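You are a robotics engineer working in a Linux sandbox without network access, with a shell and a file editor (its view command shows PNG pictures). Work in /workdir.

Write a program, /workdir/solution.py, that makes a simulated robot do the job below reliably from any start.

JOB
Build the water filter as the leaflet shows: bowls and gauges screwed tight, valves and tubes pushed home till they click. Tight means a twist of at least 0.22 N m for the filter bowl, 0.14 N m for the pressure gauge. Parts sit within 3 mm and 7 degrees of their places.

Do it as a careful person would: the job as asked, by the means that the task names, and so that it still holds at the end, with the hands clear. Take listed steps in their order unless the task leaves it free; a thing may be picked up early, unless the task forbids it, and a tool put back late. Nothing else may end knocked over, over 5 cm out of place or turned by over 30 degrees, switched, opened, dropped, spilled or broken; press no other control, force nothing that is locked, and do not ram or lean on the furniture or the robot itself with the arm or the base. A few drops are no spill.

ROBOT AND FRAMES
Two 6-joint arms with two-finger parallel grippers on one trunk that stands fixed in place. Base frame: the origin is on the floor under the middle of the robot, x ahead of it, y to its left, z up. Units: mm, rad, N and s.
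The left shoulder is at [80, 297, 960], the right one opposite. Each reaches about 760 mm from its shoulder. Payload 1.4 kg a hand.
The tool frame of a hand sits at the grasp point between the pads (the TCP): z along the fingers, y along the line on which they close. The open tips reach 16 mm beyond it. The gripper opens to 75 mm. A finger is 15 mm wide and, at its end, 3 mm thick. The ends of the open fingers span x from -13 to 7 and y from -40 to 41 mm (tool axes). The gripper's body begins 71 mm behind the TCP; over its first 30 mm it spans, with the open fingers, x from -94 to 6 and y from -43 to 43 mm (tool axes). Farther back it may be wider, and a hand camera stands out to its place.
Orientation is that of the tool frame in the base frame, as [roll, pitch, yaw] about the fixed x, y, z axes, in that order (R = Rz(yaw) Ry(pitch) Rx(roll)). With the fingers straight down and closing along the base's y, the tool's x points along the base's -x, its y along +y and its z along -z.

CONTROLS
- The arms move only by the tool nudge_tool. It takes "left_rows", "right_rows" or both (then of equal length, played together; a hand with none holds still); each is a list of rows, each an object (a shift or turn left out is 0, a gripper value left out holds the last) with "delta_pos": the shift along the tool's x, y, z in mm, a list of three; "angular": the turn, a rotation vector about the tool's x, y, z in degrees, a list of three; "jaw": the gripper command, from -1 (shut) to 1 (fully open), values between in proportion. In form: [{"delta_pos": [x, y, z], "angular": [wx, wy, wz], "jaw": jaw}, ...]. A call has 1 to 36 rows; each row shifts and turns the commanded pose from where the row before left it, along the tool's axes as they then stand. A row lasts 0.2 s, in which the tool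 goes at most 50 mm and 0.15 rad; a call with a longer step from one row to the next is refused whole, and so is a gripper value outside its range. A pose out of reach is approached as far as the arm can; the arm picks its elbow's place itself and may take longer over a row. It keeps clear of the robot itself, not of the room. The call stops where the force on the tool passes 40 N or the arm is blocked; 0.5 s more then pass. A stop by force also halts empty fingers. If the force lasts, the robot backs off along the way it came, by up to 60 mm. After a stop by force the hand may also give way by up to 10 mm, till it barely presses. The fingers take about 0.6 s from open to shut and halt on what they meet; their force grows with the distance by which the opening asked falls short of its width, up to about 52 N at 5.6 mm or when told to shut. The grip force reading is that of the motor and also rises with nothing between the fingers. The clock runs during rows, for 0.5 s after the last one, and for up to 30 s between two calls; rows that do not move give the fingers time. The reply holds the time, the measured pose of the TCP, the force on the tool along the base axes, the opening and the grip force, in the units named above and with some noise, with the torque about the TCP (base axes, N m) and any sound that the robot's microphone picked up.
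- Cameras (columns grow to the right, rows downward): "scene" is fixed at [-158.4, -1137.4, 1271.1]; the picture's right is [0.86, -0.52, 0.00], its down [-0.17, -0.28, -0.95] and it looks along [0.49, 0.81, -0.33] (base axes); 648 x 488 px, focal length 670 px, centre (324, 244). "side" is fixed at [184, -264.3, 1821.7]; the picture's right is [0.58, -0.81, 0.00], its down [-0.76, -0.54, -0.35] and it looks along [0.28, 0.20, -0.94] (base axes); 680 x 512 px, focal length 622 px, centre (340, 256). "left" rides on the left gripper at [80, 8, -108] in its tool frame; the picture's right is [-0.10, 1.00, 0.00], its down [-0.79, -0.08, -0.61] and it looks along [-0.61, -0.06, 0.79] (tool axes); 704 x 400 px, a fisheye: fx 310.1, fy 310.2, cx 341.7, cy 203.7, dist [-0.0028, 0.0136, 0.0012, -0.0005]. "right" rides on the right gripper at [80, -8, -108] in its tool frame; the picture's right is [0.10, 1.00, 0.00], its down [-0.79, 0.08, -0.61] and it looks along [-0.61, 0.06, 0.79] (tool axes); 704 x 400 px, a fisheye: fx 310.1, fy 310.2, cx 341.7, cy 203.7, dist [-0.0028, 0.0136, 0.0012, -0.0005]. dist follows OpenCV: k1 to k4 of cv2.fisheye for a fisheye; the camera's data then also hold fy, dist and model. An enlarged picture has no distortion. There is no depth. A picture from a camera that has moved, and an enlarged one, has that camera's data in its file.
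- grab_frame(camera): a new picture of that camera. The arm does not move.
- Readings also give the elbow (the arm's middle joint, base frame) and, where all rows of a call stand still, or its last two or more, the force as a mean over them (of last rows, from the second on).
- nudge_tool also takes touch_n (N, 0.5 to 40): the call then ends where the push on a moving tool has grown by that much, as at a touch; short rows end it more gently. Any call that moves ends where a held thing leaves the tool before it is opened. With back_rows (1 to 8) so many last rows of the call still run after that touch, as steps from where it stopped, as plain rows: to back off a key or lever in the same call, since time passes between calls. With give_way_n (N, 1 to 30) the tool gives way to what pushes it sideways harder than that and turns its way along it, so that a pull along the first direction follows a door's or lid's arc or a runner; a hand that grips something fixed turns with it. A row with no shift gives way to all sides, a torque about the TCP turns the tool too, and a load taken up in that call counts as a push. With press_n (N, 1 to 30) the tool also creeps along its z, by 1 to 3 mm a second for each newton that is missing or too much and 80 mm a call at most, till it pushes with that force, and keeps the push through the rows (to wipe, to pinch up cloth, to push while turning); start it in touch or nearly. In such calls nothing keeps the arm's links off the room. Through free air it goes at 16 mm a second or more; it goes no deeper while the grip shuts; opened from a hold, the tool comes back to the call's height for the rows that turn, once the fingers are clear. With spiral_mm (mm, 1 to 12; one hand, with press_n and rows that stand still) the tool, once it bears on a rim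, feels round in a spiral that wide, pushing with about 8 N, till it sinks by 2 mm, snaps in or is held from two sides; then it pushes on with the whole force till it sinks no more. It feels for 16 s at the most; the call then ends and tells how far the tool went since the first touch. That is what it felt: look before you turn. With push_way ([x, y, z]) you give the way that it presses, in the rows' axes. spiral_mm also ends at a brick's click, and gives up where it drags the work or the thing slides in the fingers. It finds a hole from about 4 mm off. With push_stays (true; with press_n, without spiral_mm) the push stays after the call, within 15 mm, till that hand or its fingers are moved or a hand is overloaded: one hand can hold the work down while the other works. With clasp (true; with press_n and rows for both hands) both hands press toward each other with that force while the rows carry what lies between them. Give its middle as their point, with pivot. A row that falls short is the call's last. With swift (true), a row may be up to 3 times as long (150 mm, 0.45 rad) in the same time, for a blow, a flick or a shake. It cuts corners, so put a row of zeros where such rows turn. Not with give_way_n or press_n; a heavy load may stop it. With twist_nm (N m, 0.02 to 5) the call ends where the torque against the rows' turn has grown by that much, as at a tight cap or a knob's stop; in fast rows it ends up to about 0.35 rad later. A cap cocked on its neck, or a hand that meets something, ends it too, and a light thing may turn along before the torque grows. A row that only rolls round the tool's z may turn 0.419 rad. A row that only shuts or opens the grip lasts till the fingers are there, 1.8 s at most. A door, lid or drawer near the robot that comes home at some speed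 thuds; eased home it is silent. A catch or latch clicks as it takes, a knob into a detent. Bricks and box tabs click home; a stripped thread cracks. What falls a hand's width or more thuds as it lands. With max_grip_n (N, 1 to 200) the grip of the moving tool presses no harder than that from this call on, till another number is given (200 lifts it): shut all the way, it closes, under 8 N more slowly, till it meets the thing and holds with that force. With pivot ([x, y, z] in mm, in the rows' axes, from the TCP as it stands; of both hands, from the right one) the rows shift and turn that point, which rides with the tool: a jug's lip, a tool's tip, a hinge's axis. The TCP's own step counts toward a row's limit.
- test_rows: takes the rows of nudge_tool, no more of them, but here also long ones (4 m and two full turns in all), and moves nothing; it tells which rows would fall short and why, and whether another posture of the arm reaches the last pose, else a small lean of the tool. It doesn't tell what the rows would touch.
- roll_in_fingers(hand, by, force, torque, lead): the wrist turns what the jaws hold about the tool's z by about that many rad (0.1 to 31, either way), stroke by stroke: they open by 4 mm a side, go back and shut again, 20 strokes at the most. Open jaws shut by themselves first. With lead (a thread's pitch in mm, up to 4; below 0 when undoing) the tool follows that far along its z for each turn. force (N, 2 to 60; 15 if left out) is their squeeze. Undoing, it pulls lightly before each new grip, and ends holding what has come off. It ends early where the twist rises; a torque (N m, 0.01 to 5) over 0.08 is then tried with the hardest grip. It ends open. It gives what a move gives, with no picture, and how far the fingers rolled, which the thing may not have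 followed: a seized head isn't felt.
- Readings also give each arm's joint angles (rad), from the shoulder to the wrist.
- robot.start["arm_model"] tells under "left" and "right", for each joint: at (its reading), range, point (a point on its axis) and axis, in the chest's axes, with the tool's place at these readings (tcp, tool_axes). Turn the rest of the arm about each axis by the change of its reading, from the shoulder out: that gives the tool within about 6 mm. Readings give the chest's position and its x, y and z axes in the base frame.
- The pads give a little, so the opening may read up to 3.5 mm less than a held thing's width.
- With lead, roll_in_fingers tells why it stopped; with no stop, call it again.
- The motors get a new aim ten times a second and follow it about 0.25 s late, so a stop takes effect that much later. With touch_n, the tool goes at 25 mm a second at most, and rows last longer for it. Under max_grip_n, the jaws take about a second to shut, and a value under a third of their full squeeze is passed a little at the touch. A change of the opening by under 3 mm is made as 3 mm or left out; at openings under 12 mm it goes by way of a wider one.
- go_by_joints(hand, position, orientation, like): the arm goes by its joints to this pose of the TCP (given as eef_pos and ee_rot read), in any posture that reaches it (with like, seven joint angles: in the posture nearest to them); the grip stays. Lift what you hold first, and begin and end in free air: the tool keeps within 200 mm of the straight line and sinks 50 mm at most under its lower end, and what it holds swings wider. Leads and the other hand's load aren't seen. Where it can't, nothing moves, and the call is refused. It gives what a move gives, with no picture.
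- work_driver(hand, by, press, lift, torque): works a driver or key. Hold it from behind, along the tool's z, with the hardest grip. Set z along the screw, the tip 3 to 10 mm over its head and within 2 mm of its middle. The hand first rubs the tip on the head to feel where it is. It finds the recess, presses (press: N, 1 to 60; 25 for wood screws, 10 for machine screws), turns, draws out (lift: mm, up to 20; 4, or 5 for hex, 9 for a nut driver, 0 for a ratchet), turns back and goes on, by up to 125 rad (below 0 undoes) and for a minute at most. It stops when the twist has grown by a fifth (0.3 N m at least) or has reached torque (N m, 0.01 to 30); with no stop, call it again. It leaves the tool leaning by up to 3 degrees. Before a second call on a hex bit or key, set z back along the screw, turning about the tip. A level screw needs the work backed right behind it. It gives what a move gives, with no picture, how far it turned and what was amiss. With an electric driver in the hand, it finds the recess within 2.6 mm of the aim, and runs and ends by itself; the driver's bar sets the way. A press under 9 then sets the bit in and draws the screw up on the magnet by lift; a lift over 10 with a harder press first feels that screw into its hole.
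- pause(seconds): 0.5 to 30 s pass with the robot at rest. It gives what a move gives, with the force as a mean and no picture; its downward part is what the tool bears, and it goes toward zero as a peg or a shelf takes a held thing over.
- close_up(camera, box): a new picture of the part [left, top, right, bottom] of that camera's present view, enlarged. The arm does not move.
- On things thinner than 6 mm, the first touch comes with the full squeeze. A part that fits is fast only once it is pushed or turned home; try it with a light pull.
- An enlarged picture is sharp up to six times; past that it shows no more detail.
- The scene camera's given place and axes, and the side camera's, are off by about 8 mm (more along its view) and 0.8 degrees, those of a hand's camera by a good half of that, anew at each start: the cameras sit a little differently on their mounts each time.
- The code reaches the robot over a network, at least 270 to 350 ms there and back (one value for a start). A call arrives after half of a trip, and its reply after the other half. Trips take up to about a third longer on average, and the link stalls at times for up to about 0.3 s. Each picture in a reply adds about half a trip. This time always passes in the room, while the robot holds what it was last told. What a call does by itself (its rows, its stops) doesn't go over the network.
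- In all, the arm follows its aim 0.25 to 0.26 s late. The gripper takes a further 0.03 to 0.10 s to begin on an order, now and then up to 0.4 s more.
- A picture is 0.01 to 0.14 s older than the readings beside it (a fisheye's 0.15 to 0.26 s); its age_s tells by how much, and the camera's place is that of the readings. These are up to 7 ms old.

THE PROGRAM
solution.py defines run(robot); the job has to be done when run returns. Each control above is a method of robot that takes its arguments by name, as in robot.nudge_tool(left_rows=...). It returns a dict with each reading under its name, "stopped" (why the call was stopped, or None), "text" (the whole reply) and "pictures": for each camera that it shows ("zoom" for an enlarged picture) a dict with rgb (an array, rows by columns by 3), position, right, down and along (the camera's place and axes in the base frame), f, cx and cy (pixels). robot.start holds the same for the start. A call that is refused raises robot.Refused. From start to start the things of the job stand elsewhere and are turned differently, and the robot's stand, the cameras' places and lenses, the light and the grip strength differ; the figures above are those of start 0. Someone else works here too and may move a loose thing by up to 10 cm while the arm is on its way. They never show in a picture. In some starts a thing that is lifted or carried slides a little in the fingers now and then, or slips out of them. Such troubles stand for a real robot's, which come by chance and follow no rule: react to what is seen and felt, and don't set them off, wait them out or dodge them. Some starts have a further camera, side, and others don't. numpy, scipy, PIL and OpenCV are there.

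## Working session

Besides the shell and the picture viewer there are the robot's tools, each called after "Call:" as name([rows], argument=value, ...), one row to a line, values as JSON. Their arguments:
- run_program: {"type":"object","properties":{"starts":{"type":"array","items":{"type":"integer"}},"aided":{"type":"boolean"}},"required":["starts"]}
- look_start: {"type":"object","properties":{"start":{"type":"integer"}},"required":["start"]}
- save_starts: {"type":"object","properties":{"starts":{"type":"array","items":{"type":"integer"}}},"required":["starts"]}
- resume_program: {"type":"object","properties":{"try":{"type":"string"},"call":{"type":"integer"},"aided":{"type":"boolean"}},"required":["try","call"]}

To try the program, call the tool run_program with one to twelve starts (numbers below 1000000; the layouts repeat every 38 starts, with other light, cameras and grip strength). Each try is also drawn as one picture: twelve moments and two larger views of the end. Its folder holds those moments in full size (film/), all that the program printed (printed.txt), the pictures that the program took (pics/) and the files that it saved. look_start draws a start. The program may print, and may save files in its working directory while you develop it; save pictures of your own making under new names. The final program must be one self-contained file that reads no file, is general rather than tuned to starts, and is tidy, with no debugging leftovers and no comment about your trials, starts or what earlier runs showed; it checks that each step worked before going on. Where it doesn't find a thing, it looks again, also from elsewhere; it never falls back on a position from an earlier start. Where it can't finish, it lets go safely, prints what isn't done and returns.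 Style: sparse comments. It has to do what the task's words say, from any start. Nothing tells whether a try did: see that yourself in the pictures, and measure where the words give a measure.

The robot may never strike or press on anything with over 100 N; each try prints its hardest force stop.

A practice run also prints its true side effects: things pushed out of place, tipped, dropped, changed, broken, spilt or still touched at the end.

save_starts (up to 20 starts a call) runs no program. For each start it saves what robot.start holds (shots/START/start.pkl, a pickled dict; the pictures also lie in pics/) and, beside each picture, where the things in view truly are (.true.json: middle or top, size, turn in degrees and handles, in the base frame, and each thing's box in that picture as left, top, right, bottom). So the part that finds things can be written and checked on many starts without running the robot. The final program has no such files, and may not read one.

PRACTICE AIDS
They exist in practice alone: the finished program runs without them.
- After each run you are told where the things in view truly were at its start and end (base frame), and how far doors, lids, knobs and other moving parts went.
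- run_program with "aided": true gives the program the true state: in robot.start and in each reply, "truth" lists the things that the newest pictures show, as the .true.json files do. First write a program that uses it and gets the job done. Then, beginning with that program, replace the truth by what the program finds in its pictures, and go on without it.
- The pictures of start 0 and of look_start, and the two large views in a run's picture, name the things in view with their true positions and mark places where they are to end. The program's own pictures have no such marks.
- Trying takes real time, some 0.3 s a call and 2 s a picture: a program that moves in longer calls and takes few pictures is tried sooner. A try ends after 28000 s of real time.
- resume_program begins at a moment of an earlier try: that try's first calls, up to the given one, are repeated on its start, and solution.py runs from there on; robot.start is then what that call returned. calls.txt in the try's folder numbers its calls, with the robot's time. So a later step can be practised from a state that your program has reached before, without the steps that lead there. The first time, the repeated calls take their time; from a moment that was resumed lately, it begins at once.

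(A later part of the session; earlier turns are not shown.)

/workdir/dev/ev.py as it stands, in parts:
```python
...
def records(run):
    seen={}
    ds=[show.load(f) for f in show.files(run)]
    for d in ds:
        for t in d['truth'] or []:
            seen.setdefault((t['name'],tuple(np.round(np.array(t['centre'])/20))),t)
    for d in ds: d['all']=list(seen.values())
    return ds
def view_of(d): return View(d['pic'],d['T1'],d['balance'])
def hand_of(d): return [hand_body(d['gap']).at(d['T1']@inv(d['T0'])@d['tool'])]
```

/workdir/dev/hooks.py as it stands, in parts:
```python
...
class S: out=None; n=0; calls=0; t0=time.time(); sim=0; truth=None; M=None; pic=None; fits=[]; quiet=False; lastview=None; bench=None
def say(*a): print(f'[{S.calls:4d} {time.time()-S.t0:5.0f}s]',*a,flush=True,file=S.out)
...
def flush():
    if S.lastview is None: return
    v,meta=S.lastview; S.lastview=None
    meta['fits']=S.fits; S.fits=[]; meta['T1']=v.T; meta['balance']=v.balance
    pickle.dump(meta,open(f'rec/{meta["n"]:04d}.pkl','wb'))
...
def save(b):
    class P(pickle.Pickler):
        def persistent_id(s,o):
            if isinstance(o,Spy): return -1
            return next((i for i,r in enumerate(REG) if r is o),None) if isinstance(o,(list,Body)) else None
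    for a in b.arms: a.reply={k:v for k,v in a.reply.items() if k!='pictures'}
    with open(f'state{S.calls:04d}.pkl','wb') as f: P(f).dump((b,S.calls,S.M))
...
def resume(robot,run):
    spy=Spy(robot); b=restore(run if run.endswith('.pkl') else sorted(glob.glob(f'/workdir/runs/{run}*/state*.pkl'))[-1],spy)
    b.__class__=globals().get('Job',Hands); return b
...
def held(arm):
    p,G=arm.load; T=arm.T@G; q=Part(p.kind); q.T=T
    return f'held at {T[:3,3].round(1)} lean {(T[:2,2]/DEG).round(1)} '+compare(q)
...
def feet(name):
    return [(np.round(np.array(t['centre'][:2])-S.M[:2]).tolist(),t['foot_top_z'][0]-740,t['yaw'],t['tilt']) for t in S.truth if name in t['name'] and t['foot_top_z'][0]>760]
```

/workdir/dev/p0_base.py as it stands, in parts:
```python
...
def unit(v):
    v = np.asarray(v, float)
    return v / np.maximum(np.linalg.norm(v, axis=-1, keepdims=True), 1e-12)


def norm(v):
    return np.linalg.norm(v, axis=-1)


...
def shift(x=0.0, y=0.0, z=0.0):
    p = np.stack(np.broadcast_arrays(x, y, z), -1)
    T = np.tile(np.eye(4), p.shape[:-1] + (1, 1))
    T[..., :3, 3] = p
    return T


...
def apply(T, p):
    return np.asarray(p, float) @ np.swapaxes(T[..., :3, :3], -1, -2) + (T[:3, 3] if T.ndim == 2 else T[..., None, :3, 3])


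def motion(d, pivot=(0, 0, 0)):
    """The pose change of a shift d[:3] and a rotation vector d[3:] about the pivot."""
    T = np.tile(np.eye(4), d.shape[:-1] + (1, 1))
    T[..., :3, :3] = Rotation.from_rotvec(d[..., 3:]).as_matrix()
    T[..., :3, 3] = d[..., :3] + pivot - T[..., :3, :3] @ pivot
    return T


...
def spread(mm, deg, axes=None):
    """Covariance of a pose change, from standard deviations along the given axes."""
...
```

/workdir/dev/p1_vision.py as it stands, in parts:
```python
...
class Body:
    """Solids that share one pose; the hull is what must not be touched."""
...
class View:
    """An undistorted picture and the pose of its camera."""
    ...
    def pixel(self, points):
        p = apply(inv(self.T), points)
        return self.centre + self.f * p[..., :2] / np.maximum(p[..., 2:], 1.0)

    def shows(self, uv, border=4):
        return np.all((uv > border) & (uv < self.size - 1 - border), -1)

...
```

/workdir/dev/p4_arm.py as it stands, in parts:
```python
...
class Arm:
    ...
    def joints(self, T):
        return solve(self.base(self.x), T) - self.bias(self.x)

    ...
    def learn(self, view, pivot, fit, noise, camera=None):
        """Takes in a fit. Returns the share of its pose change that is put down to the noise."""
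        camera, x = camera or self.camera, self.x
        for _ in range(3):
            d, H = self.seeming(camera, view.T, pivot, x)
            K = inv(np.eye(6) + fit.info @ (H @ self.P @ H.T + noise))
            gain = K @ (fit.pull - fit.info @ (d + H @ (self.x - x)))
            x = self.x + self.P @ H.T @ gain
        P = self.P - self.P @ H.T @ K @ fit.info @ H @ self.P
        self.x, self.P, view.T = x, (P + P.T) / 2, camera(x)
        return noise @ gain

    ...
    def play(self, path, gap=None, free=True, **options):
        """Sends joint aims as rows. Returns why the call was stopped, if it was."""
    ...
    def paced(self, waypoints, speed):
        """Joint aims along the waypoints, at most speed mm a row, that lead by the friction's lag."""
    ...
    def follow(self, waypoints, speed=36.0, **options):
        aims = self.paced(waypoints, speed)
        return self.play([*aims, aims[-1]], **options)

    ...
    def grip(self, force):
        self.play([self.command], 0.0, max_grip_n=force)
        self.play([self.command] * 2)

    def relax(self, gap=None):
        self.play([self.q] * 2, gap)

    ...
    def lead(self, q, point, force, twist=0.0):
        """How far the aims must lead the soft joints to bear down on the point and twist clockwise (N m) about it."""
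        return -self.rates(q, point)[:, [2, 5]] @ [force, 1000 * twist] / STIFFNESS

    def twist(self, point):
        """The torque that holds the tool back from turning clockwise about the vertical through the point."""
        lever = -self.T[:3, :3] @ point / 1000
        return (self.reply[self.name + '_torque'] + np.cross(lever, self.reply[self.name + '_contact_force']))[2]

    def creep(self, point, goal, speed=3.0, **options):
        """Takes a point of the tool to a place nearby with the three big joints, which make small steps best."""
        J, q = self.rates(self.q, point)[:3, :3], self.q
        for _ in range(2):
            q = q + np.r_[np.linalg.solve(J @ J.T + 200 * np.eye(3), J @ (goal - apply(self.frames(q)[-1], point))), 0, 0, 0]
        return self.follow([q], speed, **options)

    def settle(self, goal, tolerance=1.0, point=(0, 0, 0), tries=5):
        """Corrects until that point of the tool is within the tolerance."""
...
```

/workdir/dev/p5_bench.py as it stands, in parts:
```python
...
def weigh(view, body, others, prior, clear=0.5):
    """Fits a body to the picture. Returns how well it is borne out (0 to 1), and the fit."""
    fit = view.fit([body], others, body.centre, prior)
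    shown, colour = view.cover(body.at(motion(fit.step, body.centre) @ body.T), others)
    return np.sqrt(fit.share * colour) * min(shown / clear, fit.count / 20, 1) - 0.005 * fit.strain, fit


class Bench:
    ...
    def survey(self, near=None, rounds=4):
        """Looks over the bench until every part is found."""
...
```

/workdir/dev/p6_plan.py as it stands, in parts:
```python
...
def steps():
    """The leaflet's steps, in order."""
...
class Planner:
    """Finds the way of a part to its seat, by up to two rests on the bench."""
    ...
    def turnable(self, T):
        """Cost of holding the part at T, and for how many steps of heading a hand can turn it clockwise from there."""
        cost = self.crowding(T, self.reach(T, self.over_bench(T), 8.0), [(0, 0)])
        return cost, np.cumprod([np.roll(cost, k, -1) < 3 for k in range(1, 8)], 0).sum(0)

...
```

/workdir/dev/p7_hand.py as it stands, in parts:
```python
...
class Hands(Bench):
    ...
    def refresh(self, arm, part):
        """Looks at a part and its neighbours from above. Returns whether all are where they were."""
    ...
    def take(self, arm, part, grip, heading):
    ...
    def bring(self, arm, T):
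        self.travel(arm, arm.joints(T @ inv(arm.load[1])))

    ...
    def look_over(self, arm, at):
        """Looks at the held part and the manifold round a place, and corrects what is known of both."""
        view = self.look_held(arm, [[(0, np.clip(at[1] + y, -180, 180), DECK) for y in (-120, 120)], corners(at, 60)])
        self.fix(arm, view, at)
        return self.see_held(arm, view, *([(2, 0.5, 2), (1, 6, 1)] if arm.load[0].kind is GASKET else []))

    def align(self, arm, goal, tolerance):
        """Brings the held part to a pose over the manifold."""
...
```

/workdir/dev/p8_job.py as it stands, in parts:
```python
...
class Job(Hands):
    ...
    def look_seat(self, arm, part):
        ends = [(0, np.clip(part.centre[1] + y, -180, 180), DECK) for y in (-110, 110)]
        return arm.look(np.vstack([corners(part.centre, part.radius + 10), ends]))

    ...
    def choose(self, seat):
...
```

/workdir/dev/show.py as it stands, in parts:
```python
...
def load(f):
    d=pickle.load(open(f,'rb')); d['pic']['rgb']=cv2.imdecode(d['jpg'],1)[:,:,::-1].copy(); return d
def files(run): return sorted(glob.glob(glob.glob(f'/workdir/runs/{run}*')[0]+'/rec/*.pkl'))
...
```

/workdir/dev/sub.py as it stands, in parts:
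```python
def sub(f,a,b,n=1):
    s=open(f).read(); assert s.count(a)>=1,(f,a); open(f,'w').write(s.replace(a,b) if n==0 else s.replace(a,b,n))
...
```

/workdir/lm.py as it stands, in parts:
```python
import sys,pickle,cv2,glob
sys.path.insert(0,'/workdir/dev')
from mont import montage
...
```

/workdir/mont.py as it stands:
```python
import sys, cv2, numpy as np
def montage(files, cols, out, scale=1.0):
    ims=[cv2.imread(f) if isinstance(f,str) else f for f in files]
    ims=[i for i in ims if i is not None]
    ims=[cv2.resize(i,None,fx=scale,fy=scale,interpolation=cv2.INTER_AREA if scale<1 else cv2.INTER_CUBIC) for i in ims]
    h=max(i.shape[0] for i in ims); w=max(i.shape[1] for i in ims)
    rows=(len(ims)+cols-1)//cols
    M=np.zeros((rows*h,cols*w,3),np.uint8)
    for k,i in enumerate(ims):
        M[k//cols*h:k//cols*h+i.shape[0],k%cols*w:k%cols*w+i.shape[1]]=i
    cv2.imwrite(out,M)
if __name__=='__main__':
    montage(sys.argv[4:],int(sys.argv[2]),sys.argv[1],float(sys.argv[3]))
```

```bash
cd /workdir; cat dev/p8_job.py; cat dev/dv.py dev/lg.sh dev/show.py dev/sub.py dev/pl1.py dev/pl4.py; ls runs | tail -8; ls shots | head -50 | tr '\n' ' '
```

```text
# ---------------------------------------------------------------- the job

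class Job(Hands):
    """Puts each part into its seat."""

    def enter(self, arm, seat, goal):
        """Lowers the held part into its fitting; where it lands on the rim, it is tried a little aside."""
        depth = min(seat.entry - seat.free, 7)
        for k in range(8):
            self.align(arm, shift(z=seat.entry + 6) @ goal, 1.3)
            aside = apply(rz(2.4 * k), X * (0, 0, 1.3, 1.3, 1.3, 2.2, 2.2, 2.2)[k])
            for z in (1.5, -depth - 2):
                arm.creep(arm.load[1][:3, 3], goal[:3, 3] + aside + (seat.entry + z) * Z, free=z > 0)
            arm.relax()
            self.look_over(arm, goal[:3, 3])
            off = between(goal, self.held(arm))
            if off[2] < seat.entry - 0.6 * depth and norm(off[:2]) < 4 and norm(off[3:5]) < 8 * DEG:
                return
            arm.line(shift(z=seat.entry + 6 - off[2]) @ arm.T)
        raise Trouble(f'the {seat.kind.name} does not go in')

    def push(self, arm, force):
        """Bears straight down on the held part, and eases off again."""
        lead = arm.lead(arm.q, arm.load[1][:3, 3], force)
        return arm.play([arm.q + u * lead for u in (0.3, 0.55, 0.8, 1, 1, 1, 1, 0.5, 0, 0)], free=False)

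    def fit_gasket(self, arm, seat, goal):
        self.enter(arm, seat, goal)
        arm.creep(arm.load[1][:3, 3], goal[:3, 3] + (seat.drop - 2) * Z)
        self.let_go(arm)

    def fit_cartridge(self, arm, seat, goal):
        self.enter(arm, seat, goal)
        arm.creep(arm.load[1][:3, 3], goal[:3, 3] - 3 * Z, free=False)
        self.push(arm, 6.0)
        self.let_go(arm)

    def fit_bowl(self, arm, seat, goal):
        part = arm.load[0]
        self.align(arm, shift(z=seat.lift - 5) @ goal, 1.5)
        self.enter(arm, seat, goal)
        self.let_go(arm)
        part.T = shift(z=seat.free) @ seat.T
        arm, grip, heading, span = Planner(self, part).wrench(part.T)
        grasp = BOWL.grasps[grip, heading]
        self.use(arm)
        self.travel(arm, arm.joints(part.T @ grasp @ shift(z=-STANDOFF)), BOWL.widths[grip] + SPARE + 2)
        self.fix(arm, self.look_seat(arm, part), part.centre)
        self.reach_in(arm, part.T @ grasp)
        self.screw(arm, seat, part, grasp, span, 28.0, 3.0)
        return arm

    def fit_gauge(self, arm, seat, goal):
        part = arm.load[0]
        self.enter(arm, seat, goal)
        grasp = goal[:3, :3] @ inv(arm.load[1])[:3]
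        part.T, arm.load = shift(z=seat.free) @ seat.T, None
        self.screw(arm, seat, part, grasp, span, 18.0, 1.0)

    def screw(self, arm, seat, part, grasp, span, force, pitch):
        """Turns the part in strokes. The grip is just so firm that the pads slip once it is well tight."""
        angles, axis, free = np.linspace(0, span * 15 - 4, span + 1) * DEG, apply(inv(grasp), grasp[2, 3] * Z), []
        for _ in range(60):
            arm.grip(force)
            aims = arm.paced([arm.joints(shift(z=-pitch * a / (2 * np.pi)) @ part.T @ rz(-a) @ grasp) for a in angles[1:]], 20.0)
            aims = [q + arm.lead(q, axis, 2.5) for q in aims]
            if arm.play([*aims, aims[-1]], free=False):
                raise Trouble(f'the hand met something while turning the {part.kind.name}')
            twist = arm.twist(axis)
            arm.relax()
            arm.relax(arm.gap + SPARE + 3)
            part.T = shift(z=-min(pitch * angles[-1] / (2 * np.pi), part.T[2, 3] - seat.T[2, 3])) @ part.T
            tight = twist > np.median(free or [0.15]) + 0.25
            if tight:
                return arm.line(arm.T @ shift(z=-STANDOFF))
            free.append(twist)
            arm.follow([arm.joints(part.T @ rz(-a) @ grasp) for a in angles[-2::-1]], 30.0)
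            arm.settle(part.T @ grasp, 2.0)
        raise Trouble(f'the {part.kind.name} does not get tight')

    def look_seat(self, arm, part):
        ends = [(0, np.clip(part.centre[1] + y, -180, 180), DECK) for y in (-110, 110)]
        return arm.look(np.vstack([corners(part.centre, part.radius + 10), ends]))

    def check(self, arm, seat, part):
        """Whether the part is seen to sit in its seat."""
        for turn in range(3):
            part.T = seat.T
            if turn:
                self.face(arm, part.centre, 240, turn)
            view = self.look_seat(arm, part)
            if self.fix(arm, view, part.centre):
                view.contrast = 0.01
                fit = view.fit([part], self.bodies(part) + arm.own(), part.centre, unspun(spread(2.5, 3), part.kind, part.T))
                if fit.share > 0.55 and fit.count > 25:
                    part.T = motion(fit.step, part.centre) @ part.T
                    if norm(fit.step[:3]) < 3 and norm(fit.step[3:]) < 6 * DEG:
                        return True
        part.T = None
        return False

    def fill(self, seat):
        """Takes a part to the seat, by way of rests on the bench if need be."""
        for _ in range(6):
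            part, move = self.choose(seat)
            if not self.refresh(move.arm, part):
                continue
            self.take(move.arm, part, move.grip, move.take)
            if move.last:
                self.bring(move.arm, shift(z=seat.lift) @ move.goal)
                fit = {GASKET: self.fit_gasket, BOWL: self.fit_bowl, GAUGE: self.fit_gauge}.get(part.kind, self.fit_cartridge)
                arm = fit(move.arm, seat, move.goal) or move.arm
                if not self.check(arm, seat, part):
                    raise Trouble(f'the {part.kind.name} is not in its seat')
                seat.part, part.T, part.fitted = part, seat.T, True
                return
            self.put_down(move.arm, move.goal)
        raise Trouble('too many moves')

    def choose(self, seat):
        if self.lost():
            self.survey()
        moves = []
        for part in sorted((p for p in self.parts if p.kind is seat.kind and p.T is not None and not p.fitted),
                           key=lambda p: norm(p.centre - seat.T[:3, 3])):
            with contextlib.suppress(Trouble):
                return part, Planner(self, part).plan(seat)
        raise Trouble(f'no {seat.kind.name} can be taken')

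    def begin(self):
        for arm in self.arms:
            self.calibrate(arm)
        self.survey()
        self.find_furniture()
        self.floor = 0.0
import glob, os, pickle, sys, time
_here=os.path.dirname(os.path.abspath(__file__))
for _f in sorted(glob.glob(_here+'/p[0-9]*.py')):
    exec(compile(open(_f).read(),_f,'exec'))
sys.path.insert(0,_here+'/..')
from mont import montage
np.set_printoptions(suppress=True,precision=2,linewidth=170)
def camT(p):
    T=np.eye(4); T[:3,:3]=Rotation.from_matrix(np.array([p['right'],p['down'],p['along']]).T).as_matrix(); T[:3,3]=p['position']; return T
def draw(view,bodies,others=(),im=None,label=None):
    im=np.clip(view.rgb[:,:,::-1],0,255).astype(np.uint8).copy() if im is None else im
    P,s,a,b=view.edges(bodies,others)
    if len(P):
        off,like,n=view.offsets(P,s,a,b,3)
        for uv,o,l in zip(view.pixel(P),off,like):
            cv2.circle(im,tuple(int(x) for x in np.round(uv*16)),20,(0,255,0) if abs(o)<1.5 and l>0.35 else (255,0,255),-1,cv2.LINE_AA,4)
    if label is not None: cv2.putText(im,str(label),(5,25),0,0.8,(0,255,255),2)
    return im
#!/bin/bash
# lg.sh RUN [grep-args]: short log
for d in /workdir/runs/$1*; do echo "== $d"; sed -n '/plan /,$p' $d/log.txt | grep -v "   see [a-z ]*True\|route\|fit " | grep -E "${2:-.}" | sed 's/held at//; s/yaw [-0-9./]* //; s/  */ /g' | cut -c1-${3:-150}; done
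import sys,pickle,glob,cv2,numpy as np
sys.path.insert(0,'/workdir')
from mont import montage
# show.py RUN cols scale ids...   (an id picks the last picture at or before that call; suffix r = raw)
def load(f):
    d=pickle.load(open(f,'rb')); d['pic']['rgb']=cv2.imdecode(d['jpg'],1)[:,:,::-1].copy(); return d
def files(run): return sorted(glob.glob(glob.glob(f'/workdir/runs/{run}*')[0]+'/rec/*.pkl'))
if __name__=='__main__':
    ims=[]
    for a in sys.argv[4:]:
        run,a=a.split(':') if ':' in a else (sys.argv[1],a)
        f=[f for f in files(run) if int(f[-8:-4])<=int(a.rstrip('r'))][-1]; d=load(f)
        im=np.clip(d['pic']['rgb']*np.float32(d['balance'])*1.15,0,255).astype(np.uint8)[:,:,::-1].copy()
        if not a.endswith('r'):
            best={}
            for x in d['fits']:
                if x[0] not in best or x[1]>best[x[0]][1] or x[0]=='manifold': best[x[0]]=x
            for k,(name,share,count,uv,ok) in enumerate(best.values()):
                for p,o in zip(uv,ok): cv2.circle(im,tuple(int(x) for x in np.round(p*16)),22,(0,255,0) if o else (255,0,255),-1,cv2.LINE_AA,4)
                cv2.putText(im,f'{name} {share:.2f} {count}',(5,55+22*k),0,0.65,(0,255,255),2)
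        cv2.putText(im,f'{d["n"]} {d["hand"]}',(5,28),0,0.9,(0,255,255),2); ims.append(im)
    montage(ims,int(sys.argv[2]),'/tmp/m.png',float(sys.argv[3]))
def sub(f,a,b,n=1):
    s=open(f).read(); assert s.count(a)>=1,(f,a); open(f,'w').write(s.replace(a,b) if n==0 else s.replace(a,b,n))
def cut(f,a,b,new):
    s=open(f).read(); i=s.index(a); j=s.index(b,i+1) if b else len(s); open(f,'w').write(s[:i]+new+s[j:])
from ev import *
import json
def layout(n):
    st=pickle.load(open(f'/workdir/shots/{n}/start.pkl','rb'))
    seen={}
    for f in glob.glob(f'/workdir/shots/{n}/pics/*.true.json'):
        j=json.load(open(f)); j=j if isinstance(j,list) else j.get('things',j)
        for t in j: seen[t['name'],tuple(t['centre'])]=t
    truth=list(seen.values()); g=[t['centre'] for t in truth if 'gasket' in t['name']]
    M=np.array([g[0][0]+150,0,740.]); tb=[t for t in truth if 'tube' in t['name']]; M[1]=tb[0]['centre'][1]+365
    class R: pass
    r=R(); r.start=st; b=Bench(r); b.parts=true_parts(truth,M)
    for a in b.arms: a.x[:2]=540-M[0],-M[1]; a.q=b.rest_pose(a)
    b.find_furniture(); b.floor=0; b.M=M
    return b
if __name__=='__main__':
  for n in map(int,sys.argv[1:]):
    b=layout(n); print('layout',n,b.M,len(b.parts))
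    for seat in seats():
        ps=[p for p in b.parts if p.kind is seat.kind and not p.fitted]
        if not ps: print('  missing',seat.kind.name); continue
        p=min(ps,key=lambda p:norm(p.centre-seat.T[:3,3])); t=time.time(); line=f'  {seat.kind.name:20s} at {p.centre[:2].round()}'
        try:
            for i in range(4):
                c,arm,g,take,put,rest=Planner(b,p).plan(seat)
                line+=f' | c{c:.1f} {arm.name[0]} h{p.kind.levels[g]:.0f} t{p.kind.tilts[g]/DEG:.0f} {take*15}>{put*15} '+('seat' if rest is None else f'{rest[:2,3].round()}{"L" if abs(rest[2,2])<.5 else ""}')
                if rest is None: break
                p.T=rest
        except Trouble as e: line+=' FAIL'
        print(line,f'{time.time()-t:.1f}s',flush=True); p.T=seat.T; p.fitted=True
from pl1 import *
for n in map(int,sys.argv[1:]):
    b=layout(n); print('layout',n,b.M)
    ss=seats()
    for seat in ss[:11]:
        p=next(p for p in b.parts if p.kind is seat.kind and not p.fitted); p.T=seat.T; p.fitted=True
        if seat.twist:
            t=time.time(); cost,steps=Planner(b,p).turnable(shift(z=4)@seat.T); steps=steps*(cost<3); out=[]
            for side in (0,1):
                o=np.argsort(-steps[side].max(1),kind='stable')[:4]
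                out+=[f'{"LR"[side]} h{p.kind.levels[g]:.0f} t{p.kind.tilts[g]/DEG:.0f} {steps[side,g].argmax()*15}:{steps[side,g].max()}' for g in o if steps[side,g].max()]
            print(' ',seat.kind.name,seat.T[1,3],out,f'{time.time()-t:.1f}')
026_start39
026_start40
026_start41
027_start41
028_start41
029_start39
029_start40
029_start41
0 1 10 11 2 3 4 5 6 7 8 9 
```

View /workdir/start0/pics/000_side.png

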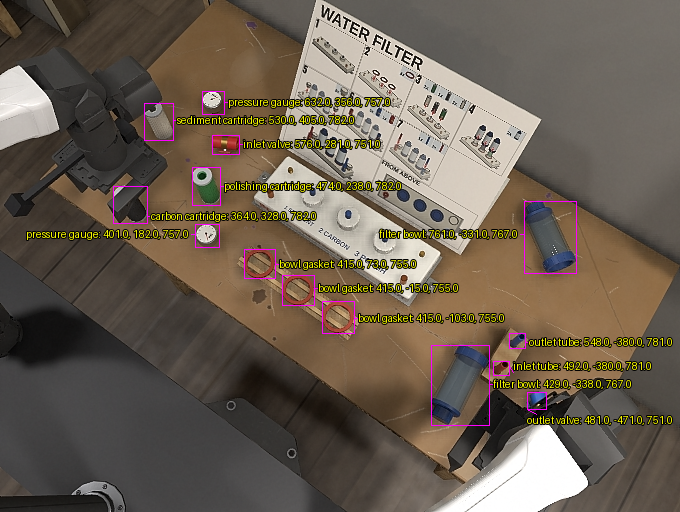

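```bash
cd /workdir; cat > solution.py <<'EOF'
import sys
sys.path.insert(0,'/workdir/dev')
from hooks import *
def run(robot):
    b=resume(robot,'/workdir/runs/029_start40/state0740.pkl'); S.quiet=True
    try:
        seat=steps()[3][0]
        part,move=b.choose(seat); arm=move.arm
        b.refresh(arm,part); b.take(arm,part,move.grip,move.take)
        assert move.last
        span=Planner(b,part).turnable(seat.T)[1][b.arms.index(arm),move.grip,move.put]; say('span',span)
        b.bring(arm,shift(z=seat.lift)@move.goal); save(b)
        b.align(arm,shift(z=seat.entry+6)@move.goal,1.3)
        for z in (12,8,4,0,-3):
            arm.creep(arm.load[1][:3,3],seat.T[:3,3]+z*Z,free=z>10)
            b.look_over(arm,seat.T[:3,3]); say(feet('gauge'))
        arm.relax(); save(b)
        grasp=GAUGE.grasps[move.grip,move.put]
        T=shift(z=b.held(arm)[2,3]-seat.T[2,3])@seat.T; arm.load=None; part.T=T
        angles, axis = np.linspace(0, span * 15 - 4, span + 1) * DEG, apply(inv(grasp), grasp[2, 3] * Z)
        arm.relax(arm.gap+SPARE+3); b.look_seat(arm,part); say('free',feet('gauge'))
        for k in range(22):
            arm.grip(18)
            aims = arm.paced([arm.joints(part.T @ rz(-a) @ grasp) for a in angles[1:]], 20.0)
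            aims = [q + arm.lead(q, axis, 2.5) for q in aims]
            arm.play([*aims, aims[-1]], free=False)
            tw=arm.twist(axis)
            arm.relax(); arm.relax(arm.gap+SPARE+3)
            arm.follow([arm.joints(part.T @ rz(-a) @ grasp) for a in angles[-2::-1]], 30.0)
            arm.settle(part.T@grasp,2.0)
            b.look_seat(arm,part); f=feet('gauge'); say('stroke',k,f)
            if f: part.T=shift(*seat.T[:2,3],f[0][1])
            if tw>0.36: break
        save(b)
    except Trouble as t: say('TROUBLE',t)
    finally: flush()
EOF
```

```text
(no output)
```

Call:
resume_program(try="029_start40", call=740, aided=true)

```text
start 40: the program ran to its end; ended at 1382 s after 11 calls; force stops 0; side effects: none; picture: runs/030_start40/film.png
truly, at the start (base frame, mm): bowl gasket middle [365.0, 123.0, 755.0], turned -90.0 degrees; sediment cartridge middle [658.0, 301.0, 782.0], turned 30.0 degrees; bowl gasket middle [365.0, 35.0, 755.0], turned -90.0 degrees; carbon cartridge middle [500.0, 386.0, 782.0], turned -176.0 degrees; bowl gasket middle [365.0, -53.0, 755.0], turned -90.0 degrees; polishing cartridge middle [377.0, 223.0, 782.0], turned -150.0 degrees; filter bowl middle [351.0, -217.0, 767.0], turned 61.0 degrees; filter bowl middle [393.0, -431.0, 767.0], turned -105.0 degrees; filter bowl middle [632.0, -299.0, 767.0], turned -82.0 degrees; pressure gauge middle [578.0, 433.0, 757.0], turned 112.0 degrees; inlet valve middle [316.0, 227.0, 751.0], turned -9.0 degrees; inlet tube middle [442.0, -330.0, 781.0], turned -90.0 degrees; pressure gauge middle [550.0, 298.0, 757.0], turned 110.0 degrees; outlet valve middle [328.0, -411.0, 751.0], turned 19.0 degrees; outlet tube middle [498.0, -330.0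, 781.0], turned -90.0 degrees
truly, at the end (base frame, mm): bowl gasket middle [523.0, 115.0, 773.0], turned -119.0 degrees; sediment cartridge middle [523.0, 115.0, 832.0], turned 30.0 degrees; bowl gasket middle [523.0, 35.0, 773.0], turned -27.0 degrees; carbon cartridge middle [523.0, 35.0, 832.0], turned 154.0 degrees; bowl gasket middle [523.0, -45.0, 773.0], turned -120.0 degrees; polishing cartridge middle [523.0, -45.0, 832.0], turned 165.0 degrees; filter bowl middle [523.0, 115.0, 840.0], turned 103.0 degrees; filter bowl middle [523.0, -45.0, 840.0], turned 163.0 degrees; filter bowl middle [523.0, 35.0, 840.0], turned 148.0 degrees; pressure gauge middle [578.0, 433.0, 757.0], turned 112.0 degrees; inlet valve middle [316.0, 227.0, 751.0], turned -9.0 degrees; inlet tube middle [442.0, -330.0, 781.0], turned -90.0 degrees; pressure gauge middle [523.0, 367.0, 757.0], turned 108.0 degrees; outlet valve middle [328.0, -411.0, 751.0], turned 19.0 degrees; outlet tube middle [498.0, -330.0, 781.0], turned -90.0 degrees; leaflet middle [695.0, 18.0, 873.0], turned -92.0 degrees
```

```bash
cd /workdir; cat runs/030_start40/log.txt | cut -c1-220; ls runs/030_start40
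```

```text
[ 740  1264s] plan gauge at [ 35. 263.  15.] c6.1 left h25 t50 0>315 seat 0.3s
[ 744  1272s]    see gauge True (array([ 63.5, 399.1,  15. ]), 'err [ 0.5  1.1 -0.5] yaw -6/112.0 tilt 0.2/0')
[ 744  1272s]    see gauge True (array([ 35.5, 263.9,  15.2]), 'err [ 0.5  0.9 -0.3] yaw 26/110.0 tilt 0.2/0')
[ 744  1272s]    route 3 0.1s
[ 751  1280s]    see gauge False 
[ 751  1280s] TROUBLE the gauge is not where it was
calls.txt
film
film.png
log.txt
pics
printed.txt
rec
solution.py
```

```bash
cd /workdir; python3 - <<'EOF'
import sys; sys.path.insert(0,'dev')
from sub import *
sub('solution.py',"""        part,move=b.choose(seat); arm=move.arm
        b.refresh(arm,part); b.take(arm,part,move.grip,move.take)
""","""        for _ in range(3):
            part,move=b.choose(seat); arm=move.arm; was=part.centre
            try:
                if b.refresh(arm,part): b.take(arm,part,move.grip,move.take); break
            except Trouble as t: say('T',t); b.survey(was)
""")
EOF
```

```text
(no output)
```

Call:
resume_program(try="029_start40", call=740, aided=true)

```text
start 40: the program ran to its end; ended at 1418 s after 35 calls; force stops 0; side effects: sink gauge1 is still touched; picture: runs/031_start40/film.png
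truly, at the start (base frame, mm): bowl gasket middle [365.0, 123.0, 755.0], turned -90.0 degrees; sediment cartridge middle [658.0, 301.0, 782.0], turned 30.0 degrees; bowl gasket middle [365.0, 35.0, 755.0], turned -90.0 degrees; carbon cartridge middle [500.0, 386.0, 782.0], turned -176.0 degrees; bowl gasket middle [365.0, -53.0, 755.0], turned -90.0 degrees; polishing cartridge middle [377.0, 223.0, 782.0], turned -150.0 degrees; filter bowl middle [351.0, -217.0, 767.0], turned 61.0 degrees; filter bowl middle [393.0, -431.0, 767.0], turned -105.0 degrees; filter bowl middle [632.0, -299.0, 767.0], turned -82.0 degrees; pressure gauge middle [578.0, 433.0, 757.0], turned 112.0 degrees; inlet valve middle [316.0, 227.0, 751.0], turned -9.0 degrees; inlet tube middle [442.0, -330.0, 781.0], turned -90.0 degrees; pressure gauge middle [550.0, 298.0, 757.0], turned 110.0 degrees; outlet valve middle [328.0, -411.0, 751.0], turned 19.0 degrees; outlet tube middle [498.0, -330.0, 781.0], turned -90.0 degrees
truly, at the end (base frame, mm): bowl gasket middle [523.0, 115.0, 773.0], turned -119.0 degrees; sediment cartridge middle [523.0, 115.0, 832.0], turned 30.0 degrees; bowl gasket middle [523.0, 35.0, 773.0], turned -27.0 degrees; carbon cartridge middle [523.0, 35.0, 832.0], turned 154.0 degrees; bowl gasket middle [523.0, -45.0, 773.0], turned -120.0 degrees; polishing cartridge middle [523.0, -45.0, 832.0], turned 165.0 degrees; filter bowl middle [523.0, 115.0, 840.0], turned 103.0 degrees; filter bowl middle [523.0, -45.0, 840.0], turned 163.0 degrees; filter bowl middle [523.0, 35.0, 840.0], turned 148.0 degrees; pressure gauge middle [578.0, 433.0, 757.0], turned 112.0 degrees; inlet valve middle [316.0, 227.0, 751.0], turned -9.0 degrees; inlet tube middle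 [442.0, -330.0, 781.0], turned -90.0 degrees; pressure gauge middle [542.0, 184.0, 806.0], turned 63.0 degrees; outlet valve middle [328.0, -411.0, 751.0], turned 19.0 degrees; outlet tube middle [498.0, -330.0, 781.0], turned -90.0 degrees; leaflet middle [695.0, 18.0, 873.0], turned -92.0 degrees
```

```bash
cd /workdir; cat runs/031_start40/log.txt | cut -c1-200
```

```text
[ 740     1s] plan gauge at [ 35. 263.  15.] c6.1 left h25 t50 0>315 seat 0.4s
[ 743     7s]    see gauge True (array([ 63. , 399.5,  15. ]), 'err [ 0.1  1.5 -0.5] yaw 5/112.0 tilt 0.2/0')
[ 743     7s]    see gauge True (array([ 35.2, 264.2,  15.1]), 'err [ 0.2  1.2 -0.4] yaw 24/110.0 tilt 0.2/0')
[ 743     7s]    route 3 0.1s
[ 747    13s]    see gauge False 
[ 747    13s] T the gauge is not where it was
[ 751    19s]    see gauge True (array([  9.1, 332.7,  14.3]), 'err [ 1.1  0.7 -1.2] yaw 23/108.0 tilt 0.5/0')
[ 751    19s] plan gauge at [  9. 333.  14.] c6.1 left h25 t50 0>315 seat 0.3s
[ 754    23s]    see gauge True (array([ 63.5, 399.2,  15.2]), 'err [ 0.5  1.2 -0.3] yaw -35/112.0 tilt 0.2/0')
[ 754    23s]    see gauge True (array([  8.4, 332.6,  14.6]), 'err [ 0.4  0.6 -0.9] yaw 14/108.0 tilt 0.4/0')
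[ 754    23s]    route 3 0.1s
[ 758    28s]    see gauge True (array([ 10.9, 331.9,  14.7]), 'err [ 2.9 -0.1 -0.8] yaw -13/108.0 tilt 0.7/0')
[ 759    30s]    see gauge True (array([ 11. , 331.9,  14.7]), 'err [ 3.  -0.1 -0.8] yaw -14/108.0 tilt 0.7/0')
[ 764    35s]    grip F [-0.3  1.2  4.4] M [-0.03  0.1  -0.06] gap 38.8 grip 56.8
[ 767    40s]    see_held True held at [  5. 330.  22.] lean [ 5.6 -0. ] err [ 2.6 -1.1 -1.1] yaw -0/108.0 tilt 5.6/1
[ 767    40s] span 3
[ 767    40s]    route 3 0.1s
[ 771    49s]    see_held False held at [ 29.  147.2  46.9] lean [0.1 0.2] err [ 2.  -1.8 -2.1] yaw 71/63.0 tilt 0.2/4
[ 772    50s]    see_held False held at [ 28.8 147.2  46.8] lean [0.1 0.2] err [ 1.9 -1.8 -2.2] yaw 67/63.0 tilt 0.3/4
[ 773    52s]    see_held False held at [ 28.8 147.2  46.8] lean [0.1 0.3] err [ 1.9 -1.7 -2.2] yaw 66/63.0 tilt 0.3/4
[ 774    54s]    see_held False held at [ 28.7 147.2  46.7] lean [0.1 0.3] err [ 1.8 -1.7 -2.3] yaw 64/63.0 tilt 0.3/4
[ 775    55s]    see_held False held at [ 28.7 147.2  46.8] lean [0.1 0.3] err [ 1.7 -1.7 -2.2] yaw 65/63.0 tilt 0.3/4
[ 775    55s] TROUBLE the part could not be lined up
```

```bash
cd /workdir; python3 dev/show.py 031 2 0.75 758 767 771 771r
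```

```text
(no output)
```

View /tmp/m.png

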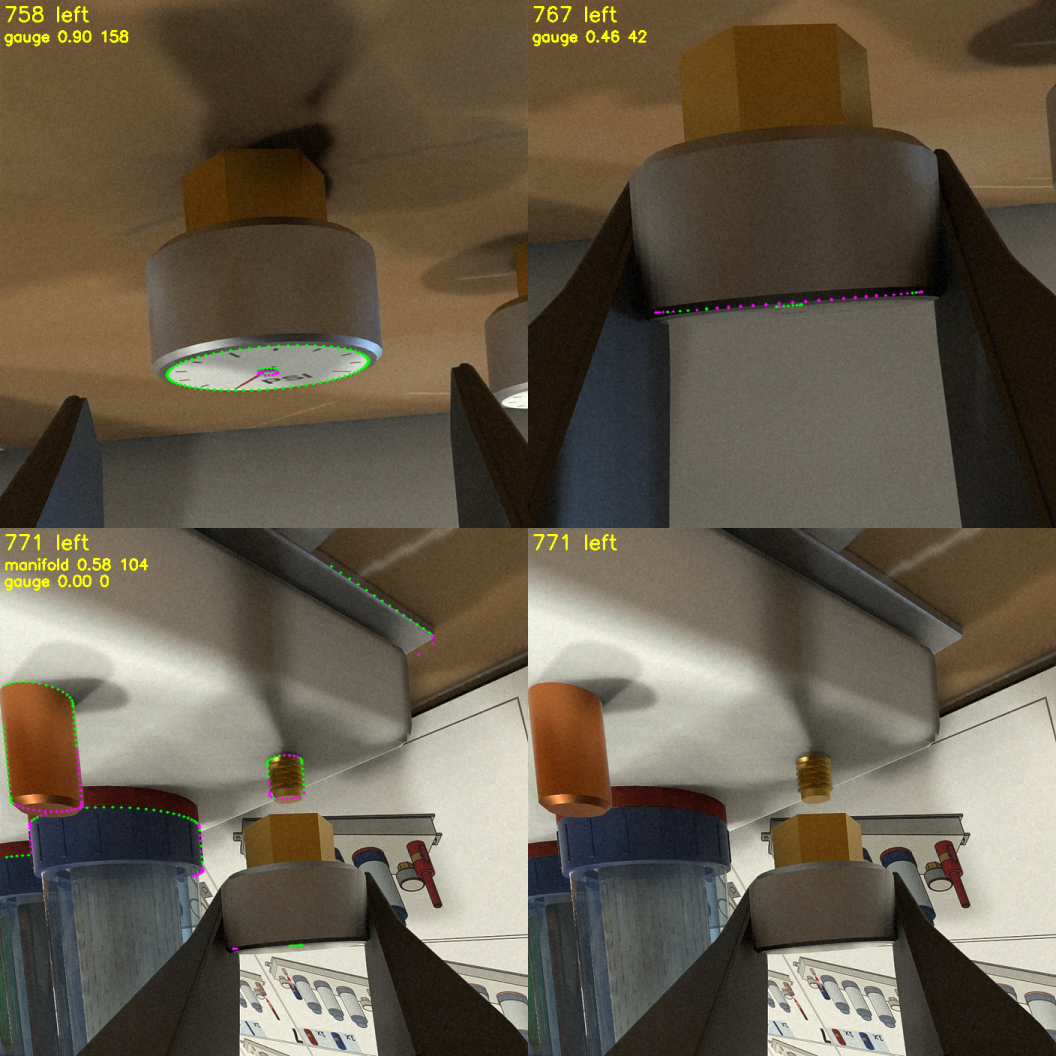

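```bash
cd /workdir/dev; cat ev.py; cat > gm.py <<'EOF'
from dv import *
from show import load,files
def get(run,n):
    f=[f for f in files(run) if int(f[-8:-4])<=n][-1]; d=load(f)
    v=View(d['pic'],d['T1'],d['balance']); return v,d
def rings(v,T,rs,im=None,k=1):
    im=np.clip(v.rgb[:,:,::-1]*1.5,0,255).astype(np.uint8).copy() if im is None else im
    a=np.linspace(0,2*np.pi,50)
    for r,z in rs:
        for uv in v.pixel(apply(T,np.c_[r*np.cos(a),r*np.sin(a),z+0*a])): cv2.circle(im,tuple(int(x) for x in np.round(uv*16)),14,(0,255,0),-1,cv2.LINE_AA,4)
    return im
if __name__=='__main__':
    v,d=get('031',758)
    T=[p[1] for p in d['parts'] if p[0]=='gauge' and p[1] is not None and abs(p[1][1,3]-332)<5][0]
    T=shift(*T[:2,3])
    G=Body([Rod(17.72,33.9,34,'white'),Rod(20,15.5,32.5,'case')],T)
    v.contrast=0.01
    F=v.fit([G],[],G.centre,spread(3,0.7)); T=motion(F.step,G.centre)@T; print(T,F.share)
    cv2.imwrite('/tmp/m.png',cv2.resize(rings(v,T,[(20,15.5),(20,32.5),(17.72,34),(18.5,14),(13.5,0)]),None,fx=1.5,fy=1.5))
EOF
python3 gm.py
```

```text
from hooks import *
import show
S.quiet=True
def true_parts(truth,M):
    out=[]
    for t in truth:
        k=next((k for k in KINDS if k.name in t['name']),None)
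        if k is None: continue
        c=np.array(t['centre'])-M; p=Part(k)
        if abs(t['tilt']-90)<20:
            if k in VALVES:
                T=rz((t['yaw']+90)*DEG)@next(r for r in k.rests if r[2,2]<0.5); lever=T[:3,0]*-1
                p.T=shift(*(c-4*lever)[:2])@T
            else: p.T=shift(*c[:2])@rz(t['yaw']*DEG)@next(r for r in k.rests if r[2,2]<0.5)
        else: p.T=shift(*c[:2],c[2]-k.height/2)
        out.append(p)
    return out
def records(run):
    seen={}
    ds=[show.load(f) for f in show.files(run)]
    for d in ds:
        for t in d['truth'] or []:
            seen.setdefault((t['name'],tuple(np.round(np.array(t['centre'])/20))),t)
    for d in ds: d['all']=list(seen.values())
    return ds
def view_of(d): return View(d['pic'],d['T1'],d['balance'])
def hand_of(d): return [hand_body(d['gap']).at(d['T1']@inv(d['T0'])@d['tool'])]
[[  1.     0.     0.01   8.76]
 [ -0.     1.    -0.   332.1 ]
 [ -0.01   0.     1.    -0.38]
 [  0.     0.     0.     1.  ]] 0.8987341772151899
```

View /tmp/m.png

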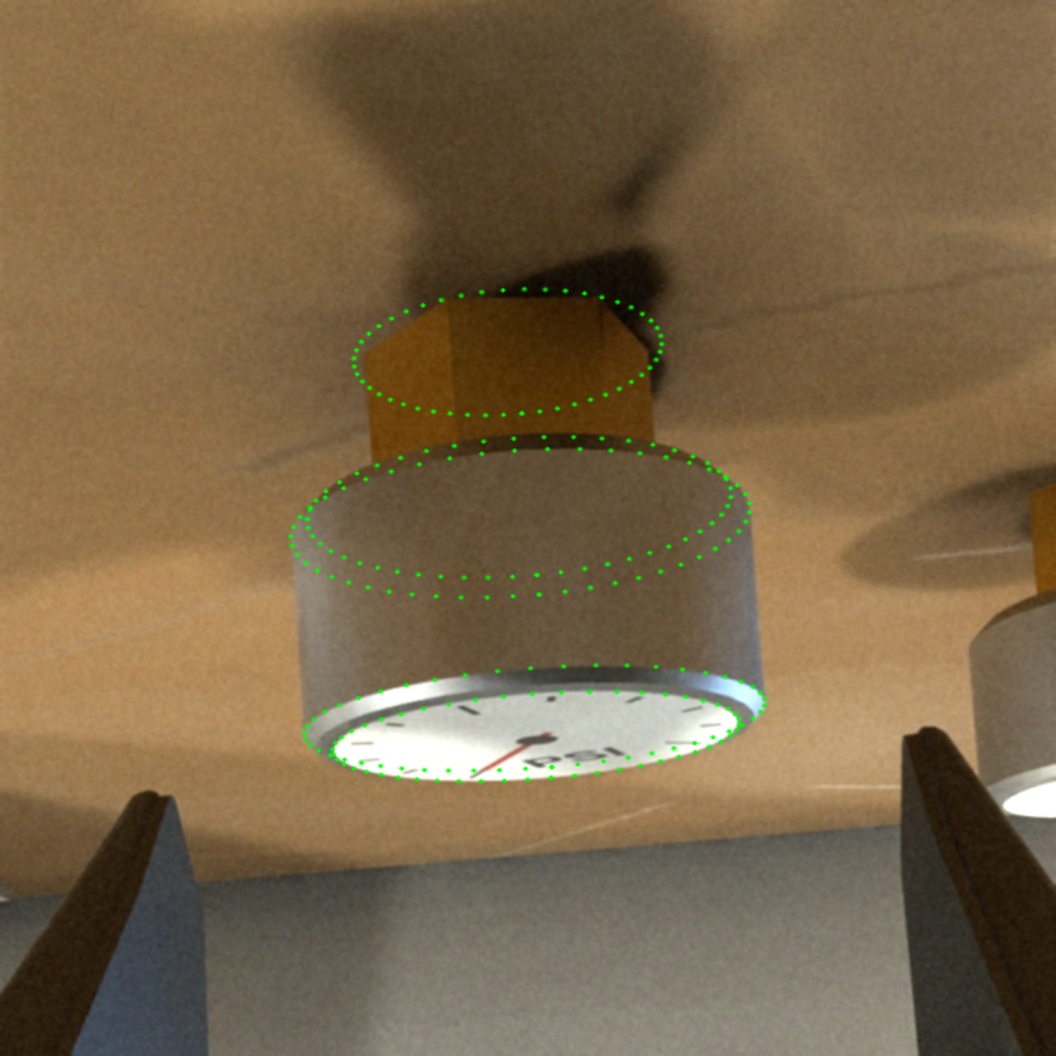

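```bash
cd /workdir/dev; cat > gm2.py <<'EOF'
from ev import *
import sys
def model(k):
    if k==0: return GAUGE.solids
    if k==1: return [Rod(12.2, 0, 14, 'brass', seen=False), Rod(18.5,14,15.5,'case'), Rod(20, 15.5, 32.5, 'case'), Rod(18.5,32.5,33.9,'steel',seen=False), Rod(17.72, 33.9, 34, 'white')]
    if k==2: return [Rod(12.2, 0, 14, 'brass', seen=False), Rod(18.5,14,15.5,'case',seen=False), Rod(20, 15.5, 32.5, 'case'), Rod(18.5,32.5,33.9,'steel',seen=False), Rod(17.72, 33.9, 34, 'white')]
for run in sys.argv[1:]:
  for d in records(run):
    if not any(f[0]=='gauge' and f[1]>0.4 for f in d['fits']) or d['M'] is None: continue
    v=view_of(d); ts=[t for t in d['truth'] if 'gauge' in t['name']]
    for t in ts:
        c=np.array(t['centre'])-d['M']; T=shift(*c[:2],c[2]-17)
        if not v.shows(v.pixel(c[None]),30)[0]: continue
        el=np.arcsin(unit(v.T[:3,3]-c)[2])/DEG; line=f"{d['n']:4d} d {norm(v.T[:3,3]-c):.0f} el {el:.0f} f {v.f:.0f}"
        for k in range(3):
            G=Body(model(k),T,GAUGE.hull); w,F=weigh(v,G,hand_of(d),spread([3,3,1.5],[1,1,0.01]))
            line+=f' | w {w:.2f} sh {F.share:.2f} n {F.count:3d} {F.step[:3].round(1)}'
        print(line)
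EOF
OMP_NUM_THREADS=1 python3 gm2.py 031 029_start39 029_start41 2>&1 | cut -c1-190
```

```text
 743 d 279 el 56 f 387 | w 0.83 sh 0.98 n  84 [ 0.2  1.5 -0.5] | w 0.64 sh 0.56 n  42 [ 0.2  1.4 -0.5] | w 0.64 sh 0.56 n  41 [ 0.2  1.4 -0.5]
 743 d 246 el 71 f 387 | w 0.85 sh 0.87 n  82 [ 0.1  1.3 -0. ] | w 0.72 sh 0.62 n  52 [ 0.1  1.4 -0.1] | w 0.72 sh 0.62 n  52 [ 0.1  1.4 -0.1]
 750 d 367 el 56 f 336 | w 0.80 sh 0.93 n  50 [-0.6 -0.1  0. ] | w 0.61 sh 0.51 n  22 [-0.6 -0.2 -0. ] | w 0.62 sh 0.54 n  22 [-0.6 -0.2 -0. ]
 750 d 327 el 69 f 336 | w 0.90 sh 1.00 n  72 [-0.1 -0.4  0.3] | w 0.70 sh 0.59 n  43 [-0.  -0.4  0.2] | w 0.70 sh 0.59 n  43 [-0.  -0.4  0.2]
 751 d 328 el 69 f 1728 | w 0.88 sh 0.98 n 173 [ 1.3  0.9 -1.7] | w 0.66 sh 0.53 n  57 [0.9 0.4 0. ] | w 0.66 sh 0.53 n  57 [0.9 0.4 0. ]
 754 d 267 el 54 f 386 | w 0.81 sh 0.93 n  76 [0.1 0.6 0.4] | w 0.64 sh 0.56 n  37 [0.2 0.6 0.3] | w 0.65 sh 0.59 n  37 [0.2 0.6 0.3]
 754 d 227 el 72 f 386 | w 0.93 sh 1.00 n  98 [0.2 0.3 0.3] | w 0.71 sh 0.56 n  50 [0.2 0.4 0.1] | w 0.71 sh 0.56 n  50 [0.2 0.4 0.1]
 758 d 177 el 18 f 1312 | w 0.54 sh 0.90 n 158 [ 2.8 -0.1 -0.8] | w 0.50 sh 0.82 n 139 [ 1.1  0.  -0.5] | w 0.55 sh 0.96 n 136 [ 1.1  0.  -0.5]
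 759 d 177 el 18 f 1323 | w 0.54 sh 0.90 n 158 [ 2.8 -0.1 -0.8] | w 0.51 sh 0.82 n 139 [ 1.   0.  -0.5] | w 0.55 sh 0.96 n 137 [ 1.   0.  -0.5]
 767 d 132 el 12 f 1338 | w 0.31 sh 0.39 n  58 [-0.4  0.2  0.6] | w 0.24 sh 0.24 n  40 [ 1.3 -0.2  0.6] | w 0.25 sh 0.25 n  35 [ 1.1 -0.3  0.6]
  58 d 344 el 64 f 1732 | w 0.86 sh 1.00 n 176 [ 0.6  0.6 -2.7] | w 0.64 sh 0.53 n  56 [-0.3 -0.3 -0.8] | w 0.64 sh 0.53 n  56 [-0.3 -0.3 -0.8]
  60 d 345 el 69 f 504 | w 0.86 sh 0.95 n  76 [-1.1 -1.8  0.6] | w 0.70 sh 0.62 n  40 [-1.1 -2.   0.4] | w 0.70 sh 0.62 n  40 [-1.1 -2.   0.4]
  60 d 381 el 58 f 504 | w 0.83 sh 0.98 n  80 [-1.4 -1.2 -0.7] | w 0.68 sh 0.65 n  46 [-1.6 -1.3 -0.6] | w 0.68 sh 0.65 n  46 [-1.6 -1.3 -0.6]
  63 d 381 el 58 f 1715 | w 0.83 sh 1.00 n 176 [-0.5 -1.5 -2.4] | w 0.61 sh 0.53 n  54 [-1.8 -1.7 -0.2] | w 0.61 sh 0.53 n  54 [-1.8 -1.7 -0.2]
  66 d 302 el 65 f 366 | w 0.66 sh 0.59 n  46 [1.9 1.8 0.3] | w 0.60 sh 0.46 n  33 [0.8 2.4 0.3] | w 0.60 sh 0.46 n  33 [0.8 2.4 0.3]
  82 d 247 el 59 f 431 | w 0.79 sh 0.88 n  84 [-0.4 -0.3 -0.8] | w 0.61 sh 0.51 n  39 [-0.6 -0.5 -0.5] | w 0.61 sh 0.51 n  39 [-0.6 -0.5 -0.5]
  62 d 444 el 47 f 363 | w 0.84 sh 0.92 n  59 [ 1.  -2.4  0.7] | w 0.74 sh 0.71 n  48 [ 1.1 -2.5  0.7] | w 0.74 sh 0.72 n  43 [ 1.1 -2.5  0.7]
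  62 d 340 el 75 f 363 | w 0.93 sh 1.00 n  72 [ 0.7 -3.1  0.5] | w 0.71 sh 0.56 n  41 [ 0.7 -3.1  0.3] | w 0.71 sh 0.56 n  41 [ 0.7 -3.1  0.3]
  63 d 341 el 75 f 1732 | w 0.91 sh 0.98 n 172 [ 2.4 -1.9 -1. ] | w 0.75 sh 0.66 n  70 [ 2.1 -2.3 -0.5] | w 0.75 sh 0.66 n  70 [ 2.1 -2.3 -0.5]
  64 d 446 el 48 f 1743 | w 0.84 sh 0.99 n 174 [ 4.6 -3.1  0.1] | w 0.66 sh 0.62 n  79 [ 3.1 -2.3  1.8] | w 0.68 sh 0.66 n  74 [ 3.1 -2.3  1.7]
  67 d 374 el 57 f 520 | w 0.82 sh 0.90 n  76 [ 3.2 -1.5  1. ] | w 0.60 sh 0.47 n  31 [ 3.1 -2.9  0.9] | w 0.61 sh 0.48 n  31 [ 3.1 -2.9  0.9]
```

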